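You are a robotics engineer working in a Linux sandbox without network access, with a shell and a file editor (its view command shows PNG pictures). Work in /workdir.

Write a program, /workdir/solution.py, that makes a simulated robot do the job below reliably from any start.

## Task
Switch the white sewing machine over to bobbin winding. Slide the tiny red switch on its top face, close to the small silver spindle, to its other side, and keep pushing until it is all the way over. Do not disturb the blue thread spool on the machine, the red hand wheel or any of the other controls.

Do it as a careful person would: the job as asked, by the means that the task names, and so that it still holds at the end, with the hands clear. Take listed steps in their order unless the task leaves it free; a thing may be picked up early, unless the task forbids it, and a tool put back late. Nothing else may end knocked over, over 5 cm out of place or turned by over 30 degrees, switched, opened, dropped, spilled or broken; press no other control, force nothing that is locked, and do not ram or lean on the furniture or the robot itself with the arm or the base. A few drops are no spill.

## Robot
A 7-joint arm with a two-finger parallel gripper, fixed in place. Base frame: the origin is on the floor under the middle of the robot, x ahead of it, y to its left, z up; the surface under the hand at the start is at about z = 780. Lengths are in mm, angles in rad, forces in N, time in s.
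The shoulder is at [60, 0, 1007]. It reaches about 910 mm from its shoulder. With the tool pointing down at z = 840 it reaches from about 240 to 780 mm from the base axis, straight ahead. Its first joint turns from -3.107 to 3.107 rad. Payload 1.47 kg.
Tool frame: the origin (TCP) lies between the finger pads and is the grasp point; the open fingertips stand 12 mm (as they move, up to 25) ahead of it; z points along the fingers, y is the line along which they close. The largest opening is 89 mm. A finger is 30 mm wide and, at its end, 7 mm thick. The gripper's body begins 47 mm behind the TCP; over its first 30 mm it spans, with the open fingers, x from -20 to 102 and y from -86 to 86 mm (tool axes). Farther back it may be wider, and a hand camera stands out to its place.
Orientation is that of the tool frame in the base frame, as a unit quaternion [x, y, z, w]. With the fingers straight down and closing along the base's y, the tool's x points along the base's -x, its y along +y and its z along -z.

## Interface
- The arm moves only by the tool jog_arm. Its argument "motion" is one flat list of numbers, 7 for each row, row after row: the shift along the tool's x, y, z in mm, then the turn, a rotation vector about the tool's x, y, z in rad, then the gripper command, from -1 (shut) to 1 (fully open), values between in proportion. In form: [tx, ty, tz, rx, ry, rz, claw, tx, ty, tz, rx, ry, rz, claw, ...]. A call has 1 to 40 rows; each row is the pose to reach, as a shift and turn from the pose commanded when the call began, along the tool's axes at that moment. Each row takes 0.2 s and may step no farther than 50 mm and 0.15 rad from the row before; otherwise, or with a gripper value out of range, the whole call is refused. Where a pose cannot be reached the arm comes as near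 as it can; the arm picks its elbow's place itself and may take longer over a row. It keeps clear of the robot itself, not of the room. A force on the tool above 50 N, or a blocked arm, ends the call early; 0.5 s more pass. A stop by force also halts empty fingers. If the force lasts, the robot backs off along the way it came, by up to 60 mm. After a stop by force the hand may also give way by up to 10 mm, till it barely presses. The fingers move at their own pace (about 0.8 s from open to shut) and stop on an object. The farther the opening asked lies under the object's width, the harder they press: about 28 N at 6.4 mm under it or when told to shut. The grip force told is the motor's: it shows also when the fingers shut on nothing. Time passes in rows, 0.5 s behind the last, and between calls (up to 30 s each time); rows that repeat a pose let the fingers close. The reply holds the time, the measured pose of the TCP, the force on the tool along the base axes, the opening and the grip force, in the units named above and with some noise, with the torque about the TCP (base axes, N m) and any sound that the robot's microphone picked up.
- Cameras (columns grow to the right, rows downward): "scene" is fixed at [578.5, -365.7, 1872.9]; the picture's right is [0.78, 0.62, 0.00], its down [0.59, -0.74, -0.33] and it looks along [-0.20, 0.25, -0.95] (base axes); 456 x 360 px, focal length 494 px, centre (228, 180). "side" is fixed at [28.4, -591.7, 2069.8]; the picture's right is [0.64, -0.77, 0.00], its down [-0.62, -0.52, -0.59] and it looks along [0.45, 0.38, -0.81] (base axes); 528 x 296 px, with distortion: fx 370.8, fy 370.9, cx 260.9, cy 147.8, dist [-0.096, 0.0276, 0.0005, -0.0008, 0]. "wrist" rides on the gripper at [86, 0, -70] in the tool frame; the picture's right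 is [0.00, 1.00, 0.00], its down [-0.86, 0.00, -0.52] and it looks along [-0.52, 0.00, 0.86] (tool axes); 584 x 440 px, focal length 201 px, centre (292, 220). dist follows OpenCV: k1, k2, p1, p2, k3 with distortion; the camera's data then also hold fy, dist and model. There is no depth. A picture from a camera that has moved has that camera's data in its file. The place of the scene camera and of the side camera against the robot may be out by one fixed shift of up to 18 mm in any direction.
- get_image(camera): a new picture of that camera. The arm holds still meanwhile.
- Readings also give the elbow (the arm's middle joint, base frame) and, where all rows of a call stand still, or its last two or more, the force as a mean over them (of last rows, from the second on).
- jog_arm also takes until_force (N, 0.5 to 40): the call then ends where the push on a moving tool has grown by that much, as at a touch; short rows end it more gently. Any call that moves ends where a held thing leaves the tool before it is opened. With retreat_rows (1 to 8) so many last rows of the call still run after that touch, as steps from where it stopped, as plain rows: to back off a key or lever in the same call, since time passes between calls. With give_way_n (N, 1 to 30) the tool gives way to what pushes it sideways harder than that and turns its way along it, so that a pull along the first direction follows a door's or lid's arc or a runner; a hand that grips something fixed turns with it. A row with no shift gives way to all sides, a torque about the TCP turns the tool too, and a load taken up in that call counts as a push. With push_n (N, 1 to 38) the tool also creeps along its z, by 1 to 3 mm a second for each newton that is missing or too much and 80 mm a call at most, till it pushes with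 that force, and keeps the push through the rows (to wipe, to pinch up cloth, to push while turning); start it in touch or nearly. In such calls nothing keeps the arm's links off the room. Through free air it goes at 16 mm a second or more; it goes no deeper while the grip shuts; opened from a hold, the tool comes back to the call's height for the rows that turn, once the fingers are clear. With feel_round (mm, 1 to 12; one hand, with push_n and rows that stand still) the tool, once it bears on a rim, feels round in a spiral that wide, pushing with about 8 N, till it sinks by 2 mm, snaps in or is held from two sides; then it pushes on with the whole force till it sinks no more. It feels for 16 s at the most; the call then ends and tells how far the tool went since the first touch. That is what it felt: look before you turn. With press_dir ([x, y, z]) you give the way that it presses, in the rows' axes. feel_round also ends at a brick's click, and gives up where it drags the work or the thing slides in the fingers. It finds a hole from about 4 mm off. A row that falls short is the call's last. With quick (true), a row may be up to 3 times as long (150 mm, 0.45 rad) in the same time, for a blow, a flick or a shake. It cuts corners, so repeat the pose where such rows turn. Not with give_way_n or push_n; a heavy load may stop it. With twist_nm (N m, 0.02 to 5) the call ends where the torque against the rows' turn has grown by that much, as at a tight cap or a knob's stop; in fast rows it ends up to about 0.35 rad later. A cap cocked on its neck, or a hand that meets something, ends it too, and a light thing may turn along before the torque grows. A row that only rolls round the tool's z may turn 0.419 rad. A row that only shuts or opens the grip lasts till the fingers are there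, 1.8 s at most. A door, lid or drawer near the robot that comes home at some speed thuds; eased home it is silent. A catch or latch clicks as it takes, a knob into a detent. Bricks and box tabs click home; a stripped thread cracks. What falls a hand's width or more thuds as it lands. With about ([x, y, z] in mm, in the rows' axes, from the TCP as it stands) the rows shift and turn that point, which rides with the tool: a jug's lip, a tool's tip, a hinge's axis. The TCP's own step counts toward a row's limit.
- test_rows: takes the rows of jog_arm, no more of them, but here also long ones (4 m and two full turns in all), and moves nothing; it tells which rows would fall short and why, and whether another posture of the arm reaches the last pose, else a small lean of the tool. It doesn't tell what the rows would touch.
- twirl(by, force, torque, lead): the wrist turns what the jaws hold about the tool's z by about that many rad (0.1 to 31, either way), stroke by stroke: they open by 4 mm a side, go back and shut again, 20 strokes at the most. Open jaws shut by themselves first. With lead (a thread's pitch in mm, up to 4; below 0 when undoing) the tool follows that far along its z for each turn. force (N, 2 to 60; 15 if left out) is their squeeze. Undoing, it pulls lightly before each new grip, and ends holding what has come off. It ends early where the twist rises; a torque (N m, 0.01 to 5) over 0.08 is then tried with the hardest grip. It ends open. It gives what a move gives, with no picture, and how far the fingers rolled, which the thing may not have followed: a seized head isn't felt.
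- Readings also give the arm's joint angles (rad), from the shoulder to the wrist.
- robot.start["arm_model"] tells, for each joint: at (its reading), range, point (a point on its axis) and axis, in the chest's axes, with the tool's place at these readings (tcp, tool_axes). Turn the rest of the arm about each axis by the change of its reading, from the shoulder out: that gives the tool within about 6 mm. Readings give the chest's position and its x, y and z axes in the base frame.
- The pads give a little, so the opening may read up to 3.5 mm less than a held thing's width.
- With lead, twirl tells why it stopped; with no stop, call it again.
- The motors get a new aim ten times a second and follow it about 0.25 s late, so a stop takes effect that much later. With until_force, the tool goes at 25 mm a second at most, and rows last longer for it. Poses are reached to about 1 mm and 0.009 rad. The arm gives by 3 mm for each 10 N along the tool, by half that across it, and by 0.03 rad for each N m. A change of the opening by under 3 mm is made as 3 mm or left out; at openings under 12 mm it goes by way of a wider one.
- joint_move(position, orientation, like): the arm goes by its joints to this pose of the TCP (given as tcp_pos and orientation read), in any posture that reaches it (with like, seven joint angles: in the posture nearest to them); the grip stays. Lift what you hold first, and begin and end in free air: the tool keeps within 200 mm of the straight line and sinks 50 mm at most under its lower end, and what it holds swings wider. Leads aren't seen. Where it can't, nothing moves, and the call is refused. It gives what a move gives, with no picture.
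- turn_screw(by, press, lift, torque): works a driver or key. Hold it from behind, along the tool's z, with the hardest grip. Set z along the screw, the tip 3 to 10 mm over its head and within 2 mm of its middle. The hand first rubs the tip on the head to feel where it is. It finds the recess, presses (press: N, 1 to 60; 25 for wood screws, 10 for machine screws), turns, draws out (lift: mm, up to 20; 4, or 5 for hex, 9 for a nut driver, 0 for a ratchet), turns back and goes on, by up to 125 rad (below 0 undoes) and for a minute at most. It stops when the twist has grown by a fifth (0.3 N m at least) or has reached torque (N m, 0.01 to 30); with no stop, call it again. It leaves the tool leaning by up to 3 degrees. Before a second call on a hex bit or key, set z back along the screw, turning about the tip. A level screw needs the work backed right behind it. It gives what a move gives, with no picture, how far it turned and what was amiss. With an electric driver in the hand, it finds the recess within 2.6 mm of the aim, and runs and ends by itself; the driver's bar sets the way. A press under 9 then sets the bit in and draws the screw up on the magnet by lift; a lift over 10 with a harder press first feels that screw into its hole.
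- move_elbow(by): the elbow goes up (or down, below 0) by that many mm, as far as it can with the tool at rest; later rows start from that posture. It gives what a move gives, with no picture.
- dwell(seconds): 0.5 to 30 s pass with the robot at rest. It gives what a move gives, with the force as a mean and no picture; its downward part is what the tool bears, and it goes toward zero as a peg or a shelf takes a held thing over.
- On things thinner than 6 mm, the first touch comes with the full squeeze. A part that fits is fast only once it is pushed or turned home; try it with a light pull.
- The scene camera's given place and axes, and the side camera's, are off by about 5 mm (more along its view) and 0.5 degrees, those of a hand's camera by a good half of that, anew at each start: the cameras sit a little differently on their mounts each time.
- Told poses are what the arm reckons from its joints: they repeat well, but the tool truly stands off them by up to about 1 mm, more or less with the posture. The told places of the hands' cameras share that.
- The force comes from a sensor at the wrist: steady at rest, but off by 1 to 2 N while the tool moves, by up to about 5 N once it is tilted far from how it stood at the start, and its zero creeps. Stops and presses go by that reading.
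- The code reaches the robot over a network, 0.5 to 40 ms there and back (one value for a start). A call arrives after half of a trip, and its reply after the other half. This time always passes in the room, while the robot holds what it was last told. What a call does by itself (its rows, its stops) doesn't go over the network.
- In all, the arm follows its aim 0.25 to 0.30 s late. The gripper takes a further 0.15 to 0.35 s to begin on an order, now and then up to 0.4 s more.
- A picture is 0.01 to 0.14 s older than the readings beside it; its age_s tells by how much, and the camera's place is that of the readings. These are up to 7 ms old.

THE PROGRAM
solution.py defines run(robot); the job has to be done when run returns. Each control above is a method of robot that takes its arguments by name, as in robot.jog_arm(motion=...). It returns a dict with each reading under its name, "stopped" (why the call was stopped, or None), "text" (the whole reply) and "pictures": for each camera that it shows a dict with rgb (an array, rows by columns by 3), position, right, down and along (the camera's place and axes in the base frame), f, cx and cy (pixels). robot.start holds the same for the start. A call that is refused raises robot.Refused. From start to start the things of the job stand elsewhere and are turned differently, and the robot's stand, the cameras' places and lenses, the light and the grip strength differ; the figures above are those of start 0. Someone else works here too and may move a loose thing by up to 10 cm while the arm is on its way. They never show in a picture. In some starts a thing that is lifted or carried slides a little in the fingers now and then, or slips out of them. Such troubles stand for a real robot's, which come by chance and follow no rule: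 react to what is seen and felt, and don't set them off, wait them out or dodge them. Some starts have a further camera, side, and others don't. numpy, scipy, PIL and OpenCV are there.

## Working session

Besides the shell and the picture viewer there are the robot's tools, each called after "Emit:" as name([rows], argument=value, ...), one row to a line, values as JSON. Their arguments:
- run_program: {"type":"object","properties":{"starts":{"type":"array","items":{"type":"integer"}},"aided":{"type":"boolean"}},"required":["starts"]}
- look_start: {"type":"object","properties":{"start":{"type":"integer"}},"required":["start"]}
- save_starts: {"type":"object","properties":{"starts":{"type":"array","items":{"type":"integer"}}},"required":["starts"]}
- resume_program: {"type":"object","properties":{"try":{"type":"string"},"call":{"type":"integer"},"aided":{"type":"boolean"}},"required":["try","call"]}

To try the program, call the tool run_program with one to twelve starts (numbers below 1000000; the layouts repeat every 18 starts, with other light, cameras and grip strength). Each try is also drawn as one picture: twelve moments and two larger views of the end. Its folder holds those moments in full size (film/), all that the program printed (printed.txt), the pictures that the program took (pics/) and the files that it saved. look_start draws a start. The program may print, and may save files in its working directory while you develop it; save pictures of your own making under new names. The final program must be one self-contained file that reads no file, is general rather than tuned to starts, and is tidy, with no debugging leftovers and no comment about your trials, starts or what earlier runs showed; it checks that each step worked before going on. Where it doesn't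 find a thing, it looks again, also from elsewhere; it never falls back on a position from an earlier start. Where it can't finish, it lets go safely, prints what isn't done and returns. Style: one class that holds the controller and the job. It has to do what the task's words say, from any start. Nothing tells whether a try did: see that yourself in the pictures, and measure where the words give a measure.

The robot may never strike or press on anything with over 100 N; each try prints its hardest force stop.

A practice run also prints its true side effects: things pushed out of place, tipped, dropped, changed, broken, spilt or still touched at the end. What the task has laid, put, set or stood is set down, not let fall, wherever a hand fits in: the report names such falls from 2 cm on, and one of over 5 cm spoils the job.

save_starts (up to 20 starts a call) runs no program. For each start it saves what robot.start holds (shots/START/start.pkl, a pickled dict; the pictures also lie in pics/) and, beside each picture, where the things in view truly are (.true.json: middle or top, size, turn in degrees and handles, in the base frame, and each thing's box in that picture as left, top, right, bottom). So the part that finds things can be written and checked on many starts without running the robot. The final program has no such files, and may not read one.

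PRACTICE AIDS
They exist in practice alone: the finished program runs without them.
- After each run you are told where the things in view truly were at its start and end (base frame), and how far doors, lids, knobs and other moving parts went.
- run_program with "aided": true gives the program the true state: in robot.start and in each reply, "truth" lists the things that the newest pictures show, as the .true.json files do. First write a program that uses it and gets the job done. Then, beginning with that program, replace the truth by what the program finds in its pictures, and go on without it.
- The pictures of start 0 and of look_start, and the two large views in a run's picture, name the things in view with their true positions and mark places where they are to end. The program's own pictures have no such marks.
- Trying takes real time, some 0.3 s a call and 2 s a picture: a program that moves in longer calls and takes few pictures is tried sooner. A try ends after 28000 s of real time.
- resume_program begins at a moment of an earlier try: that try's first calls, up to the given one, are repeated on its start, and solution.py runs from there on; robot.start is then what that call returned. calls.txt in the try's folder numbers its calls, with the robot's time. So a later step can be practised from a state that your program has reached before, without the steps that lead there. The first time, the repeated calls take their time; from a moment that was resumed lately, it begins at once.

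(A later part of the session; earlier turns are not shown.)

View /workdir/pics/m_scene.png

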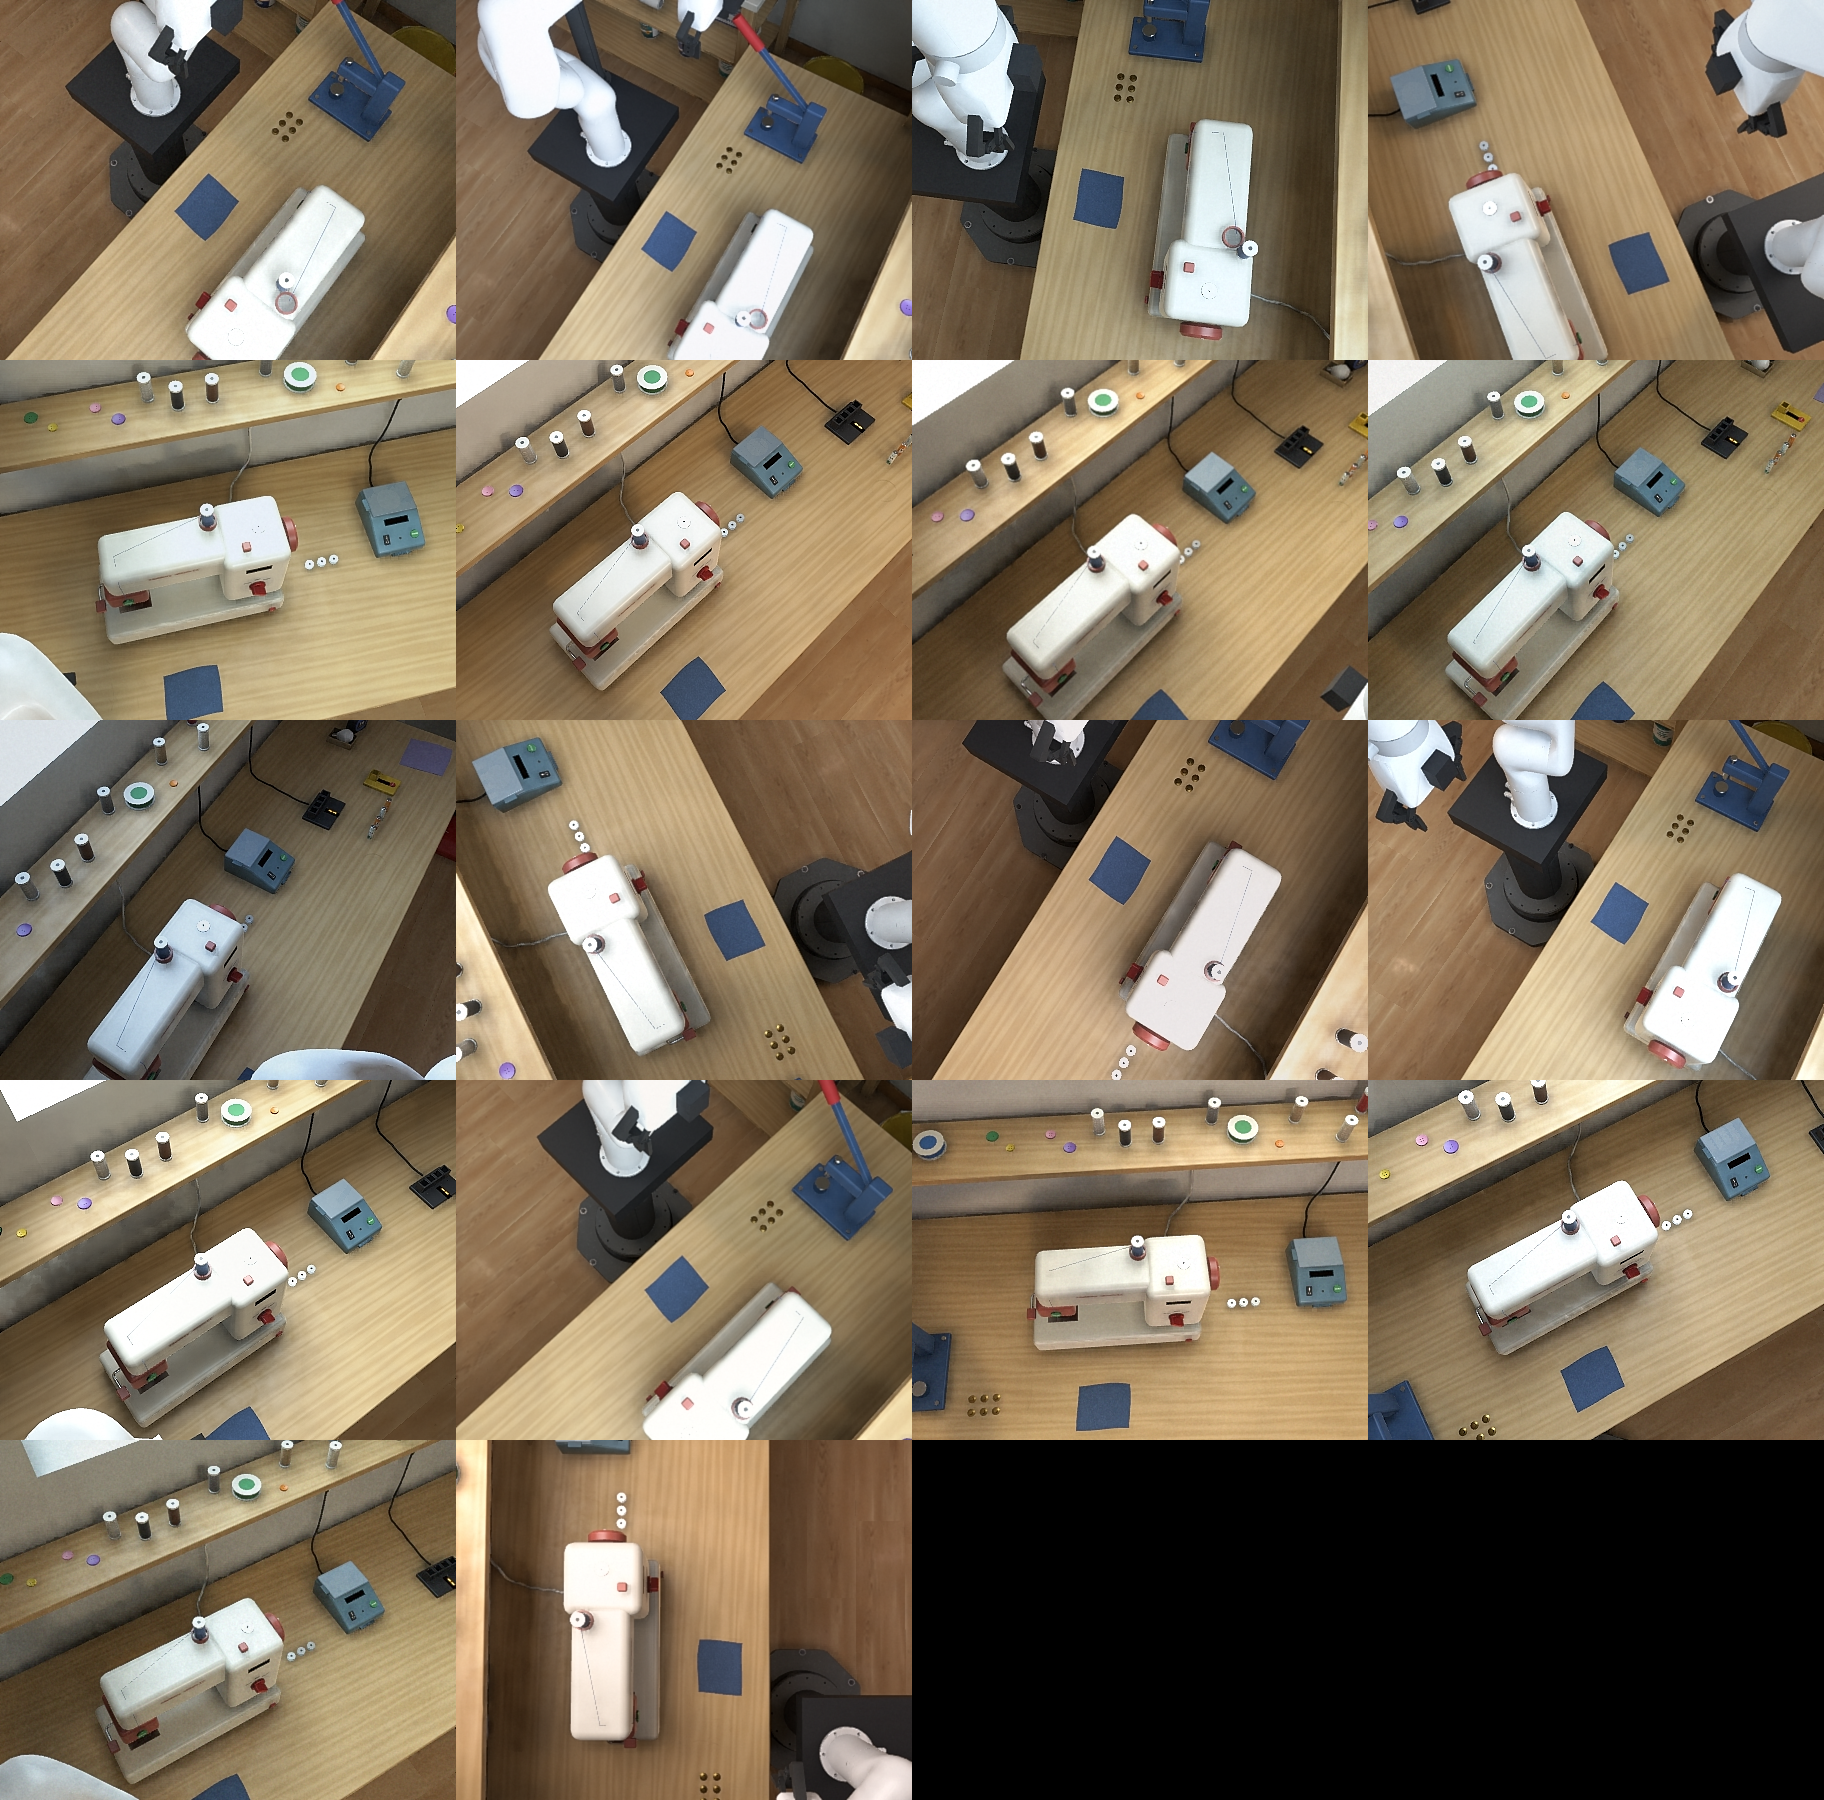

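View /workdir/pics/m_wrist.png

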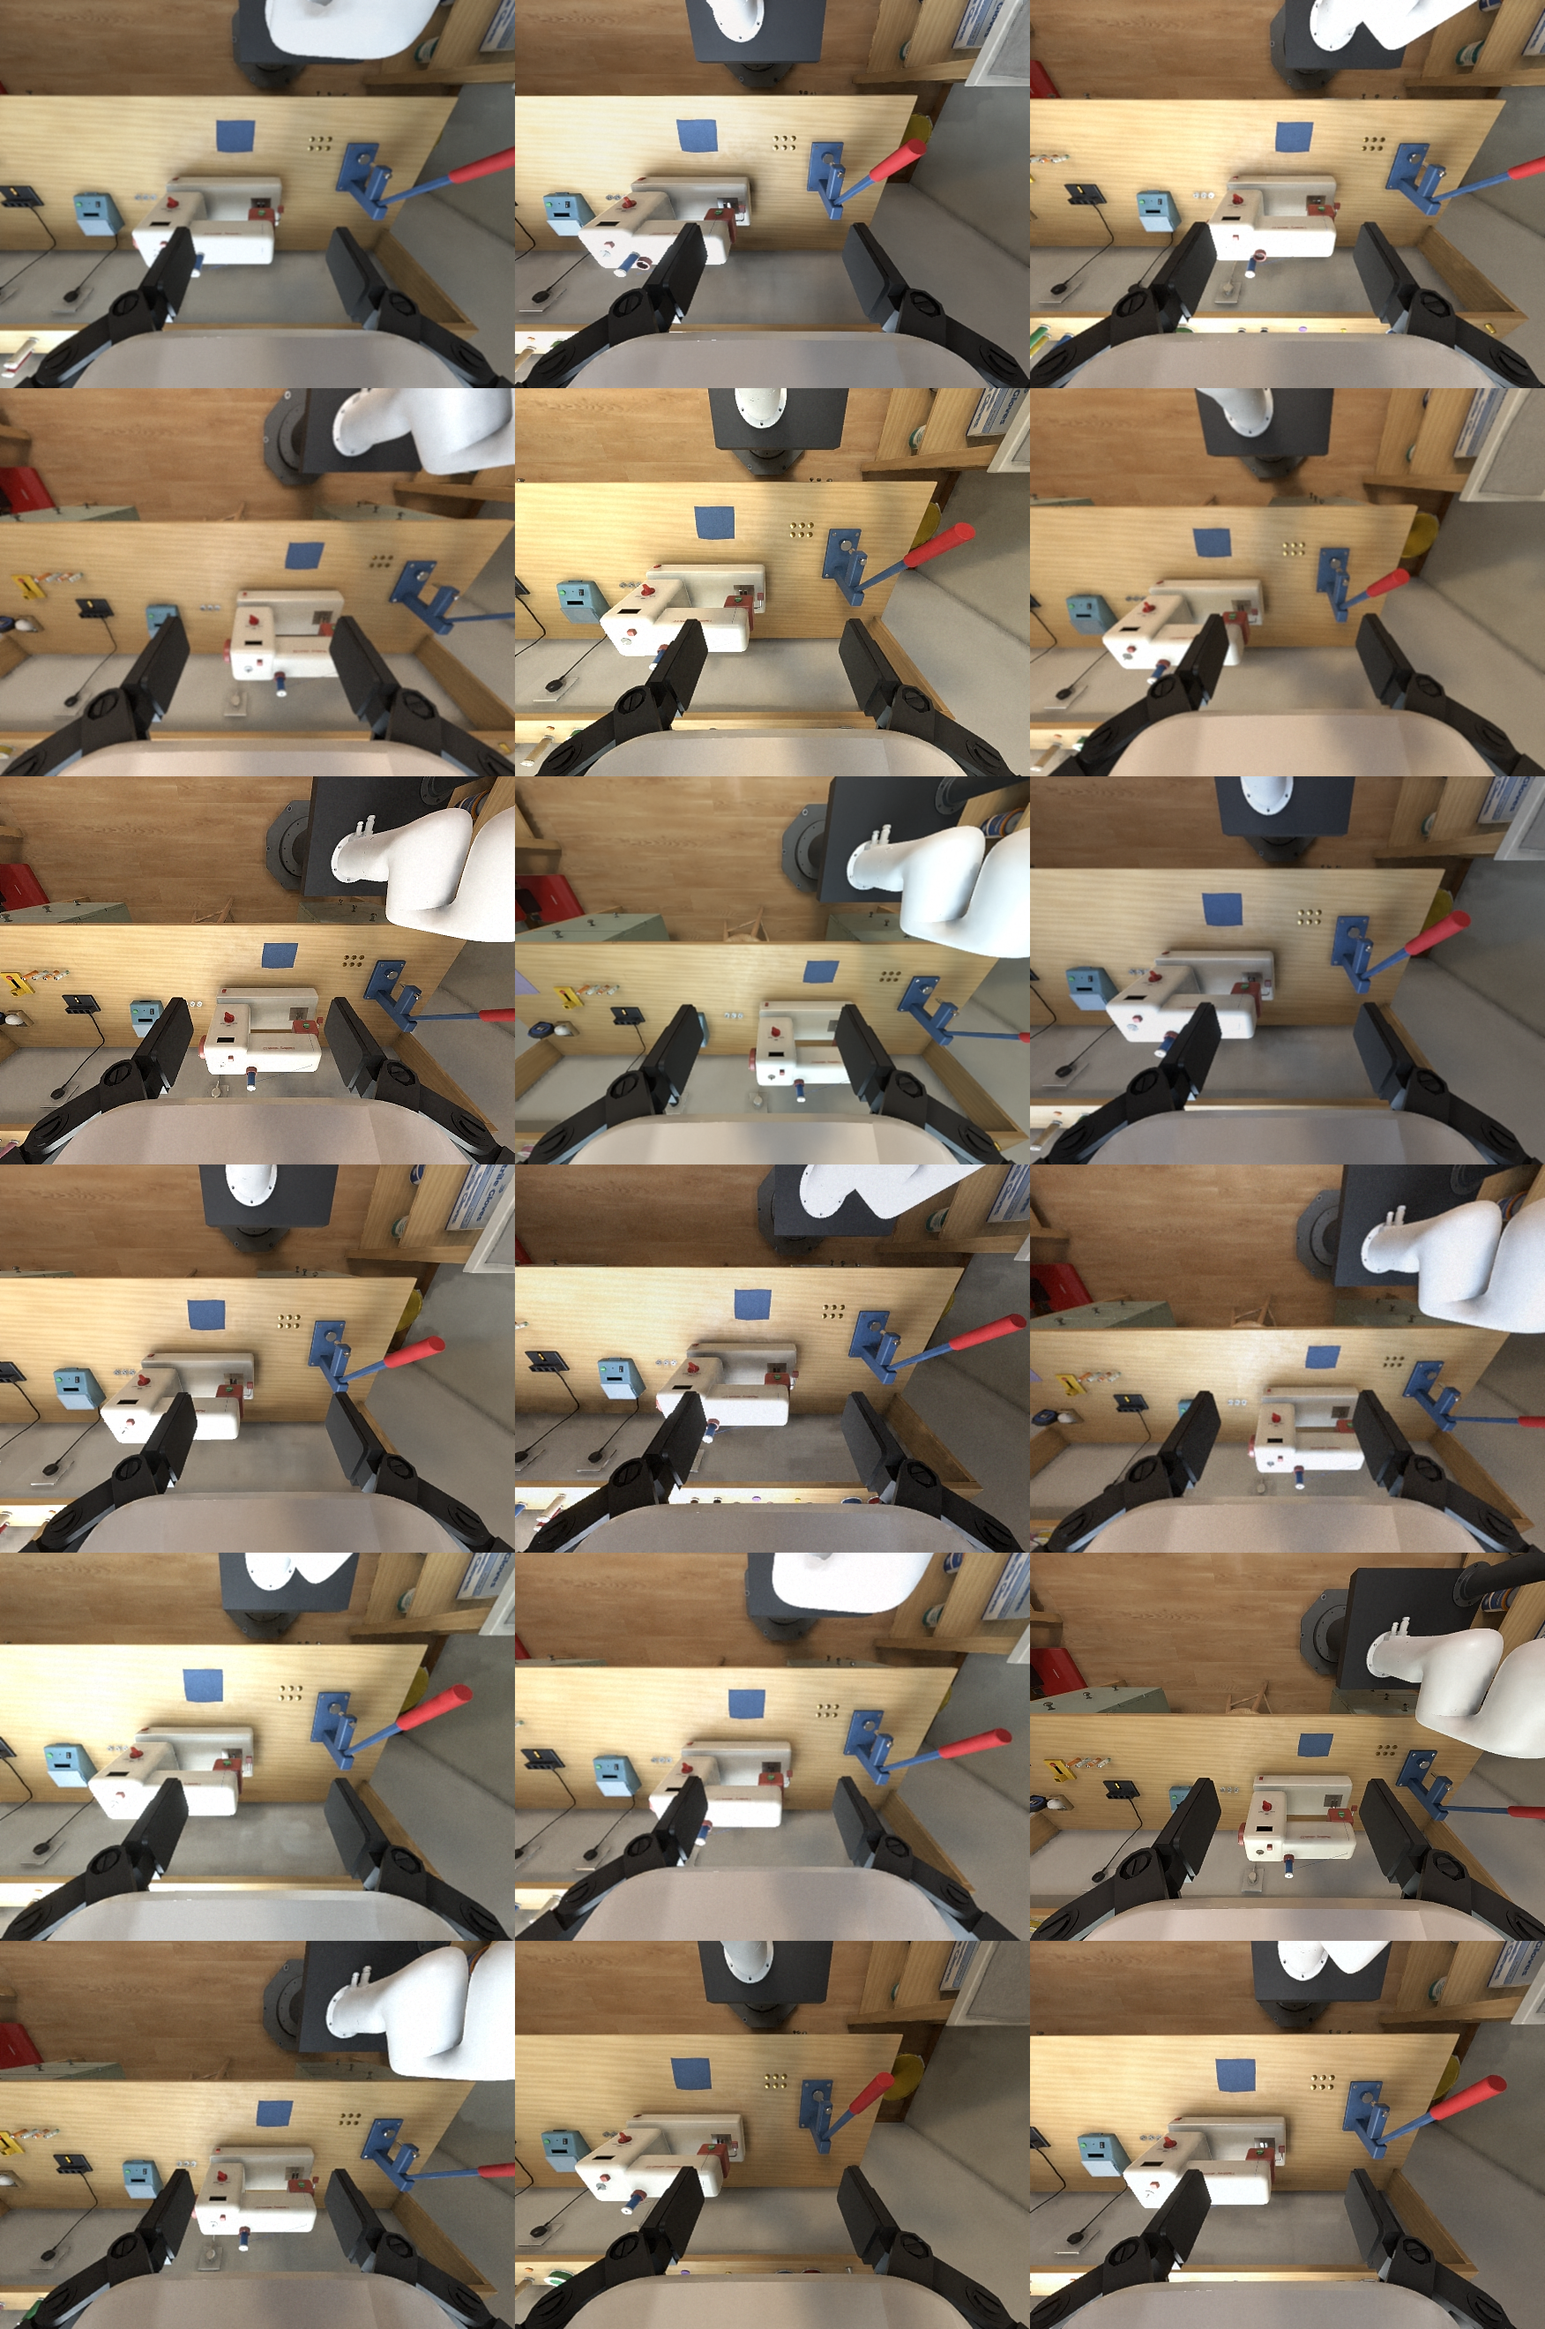

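```bash
cd /workdir; cat > solution.py <<'E'
import numpy as np, pickle
from scipy.spatial.transform import Rotation as Rot

class J:
    def __init__(s, robot):
        s.r=robot; s.last=robot.start; s.claw=1.0; s.n=0
    @property
    def p(s): return np.array(s.last['tcp_pos'],float)
    @property
    def R(s): return Rot.from_quat(s.last['orientation'])
    def move(s,p,R=None,step=30,hold=1,**kw):
        R0=s.R; R=R0 if R is None else R
        d=R0.inv().apply(np.array(p)-s.p); w=(R0.inv()*R).as_rotvec()
        n=int(max(1,np.ceil(np.linalg.norm(d)/step),np.ceil(np.linalg.norm(w)/0.12)))
        rows=[[*(d*k/n),*(w*k/n),s.claw] for k in range(1,n+1)]
        rows+= [rows[-1]]*hold
        s.last=s.r.jog_arm(motion=[float(x) for r in rows for x in r],**kw)
        print('move',np.round(p,1),'->',s.last['tcp_pos'],s.last['force'],s.last['stopped'],list(s.last.get('pictures',{})),s.last['finger_gap'])
        return s.last
    def pic(s,c='wrist'):
        o=s.r.get_image(camera=c); s.n+=1
        pickle.dump(o,open(f'v{s.n}.pkl','wb'))
        return o

def run(robot):
    j=J(robot)
    t=robot.start['truth']; print(t)
    things=t if isinstance(t,list) else t['things']
    sw=np.array([x for x in things if 'switch' in x['name']][0]['centre'])
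    D=Rot.from_quat([0,1,0,0])
    j.claw=-1
    j.move(sw+[0,0,200],D); print(j.last['text']); j.pic()
    j.move(sw+[60,0,130],D); j.pic()
    j.move(sw+[60,50,100],D); j.pic()
    j.move(sw+[60,-50,100],D); j.pic()
    j.move(sw+[0,0,90],D); j.pic(); j.pic('side'); j.pic('scene')
    j.move(sw+[0,25,45],D); j.pic()
    j.move(sw+[0,25,5],D,step=2,hold=0,until_force=3); print(j.last['text']); j.pic(); j.pic('side')
    j.move(j.p+[0,0,4],D); j.pic()
    p=j.p
    for k in range(1,25):
        j.move(p+[0,-1.5*k,0],D,hold=2)
        if j.last['force'][1]>25 or j.last['force'][1]<-25: break
        if 'sound' in j.last['text']: print(j.last['text'])
    j.pic()
    j.move(j.p+[0,10,0],D); j.pic()
    j.move(sw+[0,0,90],D); j.pic()
E
```

```text
(no output)
```

Emit:
run_program(starts=[3], aided=true)

```text
start 3: the program ran to its end; ended at 38 s after 43 calls; force stops 0; side effects: none; picture: runs/002_start3/film.png
truly, at the start (base frame, mm): bobbin winder switch middle [599.0, -258.0, 1057.0], slid to 0.0 (shut 0.0, open 18.0); machine thread spool middle [666.0, -200.0, 1077.0], turned 180.0 degrees
truly, at the end (base frame, mm): bobbin winder switch middle [599.0, -276.0, 1057.0], slid to 18.0 (shut 0.0, open 18.0); machine thread spool middle [666.0, -200.0, 1077.0], turned 180.0 degrees; bobbin winder spindle middle [636.0, -290.0, 1052.0], turned to -0.0 degrees (shut 0.0, open 360.0); sewing machine hand wheel middle [636.0, -354.0, 990.0], turned to -0.0 degrees (shut 0.0, open 360.0); sewing machine speed dial middle [556.0, -275.0, 940.0], turned to 0.0 degrees (shut 0.0, open 100.0); sewing machine middle [636.0, -145.0, 922.0], turned -90.0 degrees; thread spool middle [860.0, -254.0, 1185.0], turned -107.0 degrees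; thread spool middle [857.0, -190.0, 1185.0], turned -96.0 degrees; ribbon reel middle [866.0, -422.0, 1167.0], turned -63.0 degrees; sewing machine sew button middle [581.0, -20.0, 952.0], slid to -0.0 (shut 0.0, open 3.0); shirt button middle [852.0, -79.0, 1160.0], turned -85.0 degrees; thread spool middle [889.0, -139.0, 1185.0], turned -90.0 degrees; thread spool middle [899.0, -365.0, 1185.0], turned -83.0 degrees; shirt button middle [832.0, -492.0, 1160.0], turned -101.0 degrees; sewing machine power switch middle [541.0, -310.0, 817.0], turned to -0.0 degrees (shut 0.0, open 18.0); shirt button middle [886.0, -42.0, 1160.0], turned -94.0 degrees
truly, parts that move: bobbin winder switch slides from 0 (shut) to 18 (open) mm: 0 at the start, 0 to 18 on the way, 18 at the end; bobbin winder spindle turns from 0 (shut) to 360 (open) degrees: 0 at the start, 0 to 0 on the way, -0 at the end; sewing machine hand wheel turns from 0 (shut) to 360 (open) degrees: 0 at the start, 0 to 0 on the way, -0 at the end; sewing machine speed dial turns from 0 (shut) to 100 (open) degrees: 0 at the start, 0 to 0 on the way, 0 at the end; sewing machine sew button slides from 0 (shut) to 3 (open) mm: -0 at the start, -0 to -0 on the way, -0 at the end; sewing machine power switch turns from 0 (shut) to 18 (open) degrees: -0 at the start, -0 to -0 on the way, -0 at the end; presser foot slides from 0 (shut) to 14 (open) mm: 13.7 at the start, 13.7 to 13.9 on the way, 13.9 at the end
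manded pose now lies on the row's line, as far along as the tool got [] 0.0
time: 12.2
tcp_pos: [598.8, -233.1, 1074.6]
orientation: [0.002, 1.0, 0.0, -0.002]
force: [-0.3, 0.2, 0.6]
ft_torque: [0.0, -0.01, 0.01]
finger_gap: 0.0
gripper_force: 19.7
joint angles: [-0.396, 0.421, -0.017, 1.178, 0.007, 1.546, 2.733]
elbow: [213.9, -64.9, 1253.0]
joints allow a turn about the tool's z of: [0.349, -6.109]
chest position: [0.1, 0.1, 1007.0]
chest axes: [[1.0, 0.0, 0.0], [0.0, 1.0, 0.0], [0.0, 0.0, 1.0]]
stopped in row 17: the force on the tool changed by as much as was asked; the commanded pose now lies on the row's line, as far along as the tool got
move [ 598.8 -233.1 1078.6] -> [599.5, -233.6, 1078.6] [0.0, 0.0, 0.1] None [] 0.0
move [ 599.5 -235.1 1078.6] -> [599.2, -234.4, 1078.6] [-0.2, 0.0, 0.0] None [] 0.0
move [ 599.5 -236.6 1078.6] -> [599.5, -236.7, 1078.6] [0.1, -0.1, 0.0] None [] 0.0
move [ 599.5 -238.1 1078.6] -> [600.4, -237.2, 1078.8] [0.1, 1.5, 0.7] None [] 0.0
move [ 599.5 -239.6 1078.6] -> [599.5, -238.0, 1078.2] [1.1, 3.2, 0.9] None [] 0.0
move [ 599.5 -241.1 1078.6] -> [598.6, -243.5, 1078.3] [-0.2, 0.1, 0.1] None [] 0.0
move [ 599.5 -242.6 1078.6] -> [599.9, -242.8, 1078.3] [0.0, -0.1, 0.0] None [] 0.0
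move [ 599.5 -244.1 1078.6] -> [599.7, -243.6, 1079.4] [-0.1, -0.2, 0.1] None [] 0.0
move [ 599.5 -245.6 1078.6] -> [598.8, -245.4, 1078.5] [0.4, 1.0, 0.3] None [] 0.0
move [ 599.5 -247.1 1078.6] -> [599.9, -247.9, 1078.5] [-0.2, 0.8, 0.4] None [] 0.0
move [ 599.5 -248.6 1078.6] -> [599.6, -248.3, 1078.6] [0.0, -0.1, 0.0] None [] 0.0
move [ 599.5 -250.1 1078.6] -> [598.9, -249.8, 1078.8] [0.4, 0.6, 0.2] None [] 0.0
move [ 599.5 -251.6 1078.6] -> [600.1, -252.2, 1078.4] [-0.1, 0.1, 0.1] None [] 0.0
move [ 599.5 -253.1 1078.6] -> [599.8, -253.2, 1078.5] [0.1, -0.1, 0.2] None [] 0.0
move [ 599.5 -254.6 1078.6] -> [599.2, -254.1, 1078.3] [-0.1, 0.0, 0.1] None [] 0.0
move [ 599.5 -256.1 1078.6] -> [599.7, -255.2, 1078.5] [-0.5, 2.5, -0.1] None [] 0.0
move [ 599.5 -257.6 1078.6] -> [599.8, -255.3, 1078.6] [-1.4, 5.3, -0.8] None [] 0.0
move [ 599.5 -259.1 1078.6] -> [599.8, -255.4, 1078.6] [-3.8, 10.8, -0.8] None [] 0.0
move [ 599.5 -260.6 1078.6] -> [599.8, -255.6, 1078.6] [-5.2, 17.5, 1.2] None [] 0.0
move [ 599.5 -262.1 1078.6] -> [600.0, -255.7, 1078.7] [-9.0, 26.4, 0.2] None [] 0.0
move [ 600.  -245.7 1078.7] -> [600.1, -255.1, 1078.3] [-2.8, 13.0, 0.2] None [] 0.0
move [ 599. -258. 1147.] -> [596.7, -266.0, 1146.9] [0.1, 0.0, 0.1] None [] 0.0
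```

```bash
cd /workdir; ls runs/002_start3 runs/002_start3/*/; head -c 6000 runs/002_start3/printed.txt; cat runs/002_start3/calls.txt | head -20 | cut -c1-250
```

```text
runs/002_start3:
calls.txt
film
film.png
pics
printed.txt
solution.py
v1.pkl
v10.pkl
v11.pkl
v12.pkl
v13.pkl
v14.pkl
v2.pkl
v3.pkl
v4.pkl
v5.pkl
v6.pkl
v7.pkl
v8.pkl
v9.pkl

runs/002_start3/film/:
00_0s.png
01_5s.png
02_5s.png
03_7s.png
04_12s.png
05_18s.png
06_18s.png
07_24s.png
08_30s.png
09_36s.png
10_36s.png
11_38s.png

runs/002_start3/pics/:
000_scene.json
000_scene.png
000_side.json
000_side.png
000_wrist.json
000_wrist.png
002_wrist.json
002_wrist.png
004_wrist.json
004_wrist.png
006_wrist.json
006_wrist.png
009_wrist.json
009_wrist.png
011_wrist.json
011_wrist.png
012_side.json
012_side.png
013_scene.json
013_scene.png
015_wrist.json
015_wrist.png
018_wrist.json
018_wrist.png
019_side.json
019_side.png
021_wrist.json
021_wrist.png
045_wrist.json
045_wrist.png
047_wrist.json
047_wrist.png
049_wrist.json
049_wrist.png
[{'name': 'bobbin winder switch', 'centre': [599.0, -258.0, 1057.0], 'handles': [[600.0, -258.0, 1058.0]], 'moves': 'slides', 'axis': [0.0, -1.0, 0.0], 'now': 0.0, 'shut_open': [0.0, 18.0]}, {'name': 'machine thread spool', 'centre': [666.0, -200.0, 1077.0], 'size': [24.0, 23.0, 54.0], 'yaw': 180.0, 'tilt': 0, 'foot_top_z': [1050.0, 1104.0]}]
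move [ 599. -258. 1257.] -> [464.7, -258.3, 1268.8] [-0.2, -0.1, 0.1] None [] 0.0
time: 2.4
tcp_pos: [464.7, -258.3, 1268.8]
orientation: [0.001, 1.0, 0.0, 0.002]
force: [-0.2, -0.1, 0.1]
ft_torque: [0.02, -0.02, -0.01]
finger_gap: 0.0
gripper_force: 18.8
joint angles: [-0.611, 0.476, 0.117, 0.435, -0.065, 2.231, 2.597]
elbow: [212.0, -98.1, 1244.1]
out of reach, approached as far as the arm can: row 8 (row 8: the arm is stretched; short by 19.0 mm and 0.0 rad)
joints allow a turn about the tool's z of: [0.524, -5.76]
chest position: [-0.0, 0.2, 1007.0]
chest axes: [[1.0, 0.0, 0.0001], [0.0, 1.0, -0.0001], [-0.0001, 0.0001, 1.0]]
move [ 659. -258. 1187.] -> [471.3, -257.8, 1264.1] [-0.1, 0.0, 0.0] None [] 0.0
move [ 659. -208. 1157.] -> [525.1, -243.0, 1231.3] [-0.3, -0.1, -0.2] None [] 0.0
move [ 659. -308. 1157.] -> [526.7, -244.2, 1228.9] [0.0, 0.1, -0.1] None [] 0.0
move [ 599. -258. 1147.] -> [599.2, -257.4, 1146.6] [-0.1, -0.1, 0.0] None [] 0.0
move [ 599. -233. 1102.] -> [598.4, -233.5, 1102.5] [-0.1, 0.0, 0.0] None [] 0.0
move [ 599. -233. 1062.] -> [598.8, -233.1, 1074.6] [-0.3, 0.2, 0.6] stopped in row 17: the force on the tool changed by as much as was asked; the commanded pose now lies on the row's line, as far along as the tool got [] 0.0
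time: 12.2
tcp_pos: [598.8, -233.1, 1074.6]
orientation: [0.002, 1.0, 0.0, -0.002]
force: [-0.3, 0.2, 0.6]
ft_torque: [0.0, -0.01, 0.01]
finger_gap: 0.0
gripper_force: 19.7
joint angles: [-0.396, 0.421, -0.017, 1.178, 0.007, 1.546, 2.733]
elbow: [213.9, -64.9, 1253.0]
joints allow a turn about the tool's z of: [0.349, -6.109]
chest position: [0.1, 0.1, 1007.0]
chest axes: [[1.0, 0.0, 0.0], [0.0, 1.0, 0.0], [0.0, 0.0, 1.0]]
stopped in row 17: the force on the tool changed by as much as was asked; the commanded pose now lies on the row's line, as far along as the tool got
move [ 598.8 -233.1 1078.6] -> [599.5, -233.6, 1078.6] [0.0, 0.0, 0.1] None [] 0.0
move [ 599.5 -235.1 1078.6] -> [599.2, -234.4, 1078.6] [-0.2, 0.0, 0.0] None [] 0.0
move [ 599.5 -236.6 1078.6] -> [599.5, -236.7, 1078.6] [0.1, -0.1, 0.0] None [] 0.0
move [ 599.5 -238.1 1078.6] -> [600.4, -237.2, 1078.8] [0.1, 1.5, 0.7] None [] 0.0
move [ 599.5 -239.6 1078.6] -> [599.5, -238.0, 1078.2] [1.1, 3.2, 0.9] None [] 0.0
move [ 599.5 -241.1 1078.6] -> [598.6, -243.5, 1078.3] [-0.2, 0.1, 0.1] None [] 0.0
move [ 599.5 -242.6 1078.6] -> [599.9, -242.8, 1078.3] [0.0, -0.1, 0.0] None [] 0.0
move [ 599.5 -244.1 1078.6] -> [599.7, -243.6, 1079.4] [-0.1, -0.2, 0.1] None [] 0.0
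move [ 599.5 -245.6 1078.6] -> [598.8, -245.4, 1078.5] [0.4, 1.0, 0.3] None [] 0.0
move [ 599.5 -247.1 1078.6] -> [599.9, -247.9, 1078.5] [-0.2, 0.8, 0.4] None [] 0.0
move [ 599.5 -248.6 1078.6] -> [599.6, -248.3, 1078.6] [0.0, -0.1, 0.0] None [] 0.0
move [ 599.5 -250.1 1078.6] -> [598.9, -249.8, 1078.8] [0.4, 0.6, 0.2] None [] 0.0
move [ 599.5 -251.6 1078.6] -> [600.1, -252.2, 1078.4] [-0.1, 0.1, 0.1] None [] 0.0
move [ 599.5 -253.1 1078.6] -> [599.8, -253.2, 1078.5] [0.1, -0.1, 0.2] None [] 0.0
move [ 599.5 -254.6 1078.6] -> [599.2, -254.1, 1078.3] [-0.1, 0.0, 0.1] None [] 0.0
move [ 599.5 -256.1 1078.6] -> [599.7, -255.2, 1078.5] [-0.5, 2.5, -0.1] None [] 0.0
move [ 599.5 -257.6 1078.6] -> [599.8, -255.3, 1078.6] [-1.4, 5.3, -0.8] None [] 0.0
move [ 599.5 -259.1 1078.6] -> [599.8, -255.4, 1078.6] [-3.8, 10.8, -0.8] None [] 0.0
move [ 599.5 -260.6 1078.6] -> [599.8, -255.6, 1078.6] [-5.2, 17.5, 1.2] None [] 0.0
move [ 599.5 -262.1 1078.6] -> [600.0, -255.7, 1078.7] [-9.0, 26.4, 0.2] None [] 0.0
move [ 600.  -245.7 1078.7] -> [600.1, -255.1, 1078.3] [-2.8, 13.0, 0.2] None [] 0.0
move [ 599. -258. 1147.] -> [596.7, -266.0, 1146.9] [0.1, 0.0, 0.1] None [] 0.0
1 2.4 s jog_arm
2 2.4 s get_image
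3 3.2 s jog_arm
4 3.2 s get_image
5 4.4 s jog_arm
6 4.4 s get_image
7 5.2 s jog_arm
8 5.2 s get_image
9 7.0 s jog_arm
10 7.0 s get_image
11 7.0 s get_image
12 7.0 s get_image
13 8.3 s jog_arm
14 8.3 s get_image
15 12.2 s jog_arm
16 12.3 s get_image
17 12.3 s get_image
18 13.3 s jog_arm
19 13.3 s get_image
20 14.5 s jog_arm
```

View /workdir/runs/002_start3/film.png

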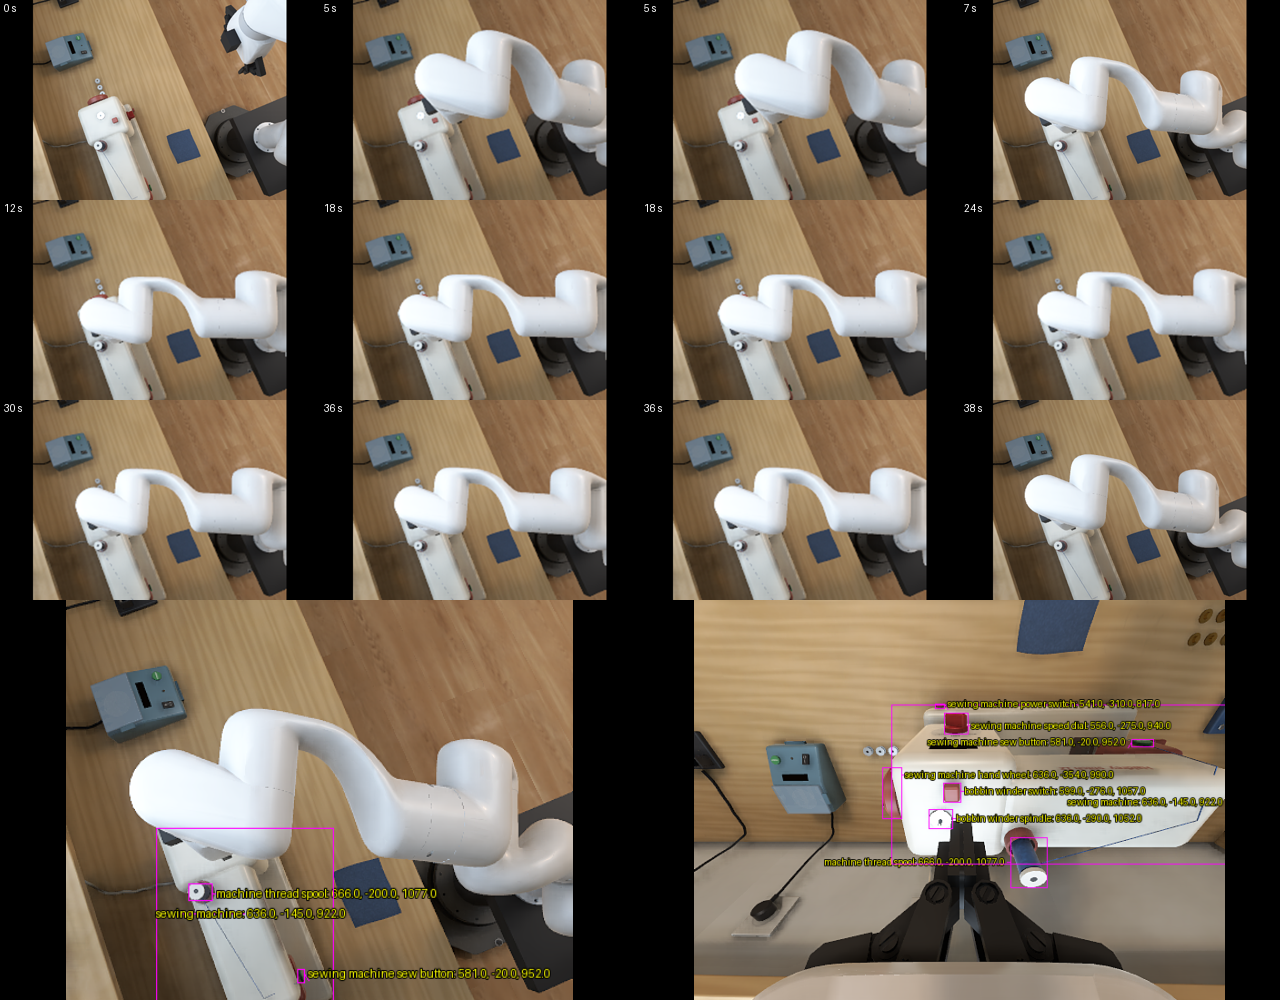

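```bash
cd /workdir/runs/002_start3; python3 -c "
from PIL import Image
import numpy as np
n=['002','006','011','015','018','021','045','047','049']
M=Image.new('RGB',(584*3,440*3))
for i,k in enumerate(n): M.paste(Image.open(f'pics/{k}_wrist.png'),(i%3*584,i//3*440))
M.save('/workdir/pics/a.png')
M=Image.new('RGB',(1600,1600))
M.paste(Image.open('pics/011_wrist.png').crop((212,140,372,300)).resize((800,800),Image.BICUBIC),(0,0))
M.paste(Image.open('pics/015_wrist.png').crop((172,140,332,300)).resize((800,800),Image.BICUBIC),(800,0))
M.paste(Image.open('pics/018_wrist.png').crop((172,160,332,320)).resize((800,800),Image.BICUBIC),(0,800))
M.paste(Image.open('pics/045_wrist.png').crop((172,160,332,320)).resize((800,800),Image.BICUBIC),(800,800))
M.save('/workdir/pics/b.png')
"
```

```text
(no output)
```

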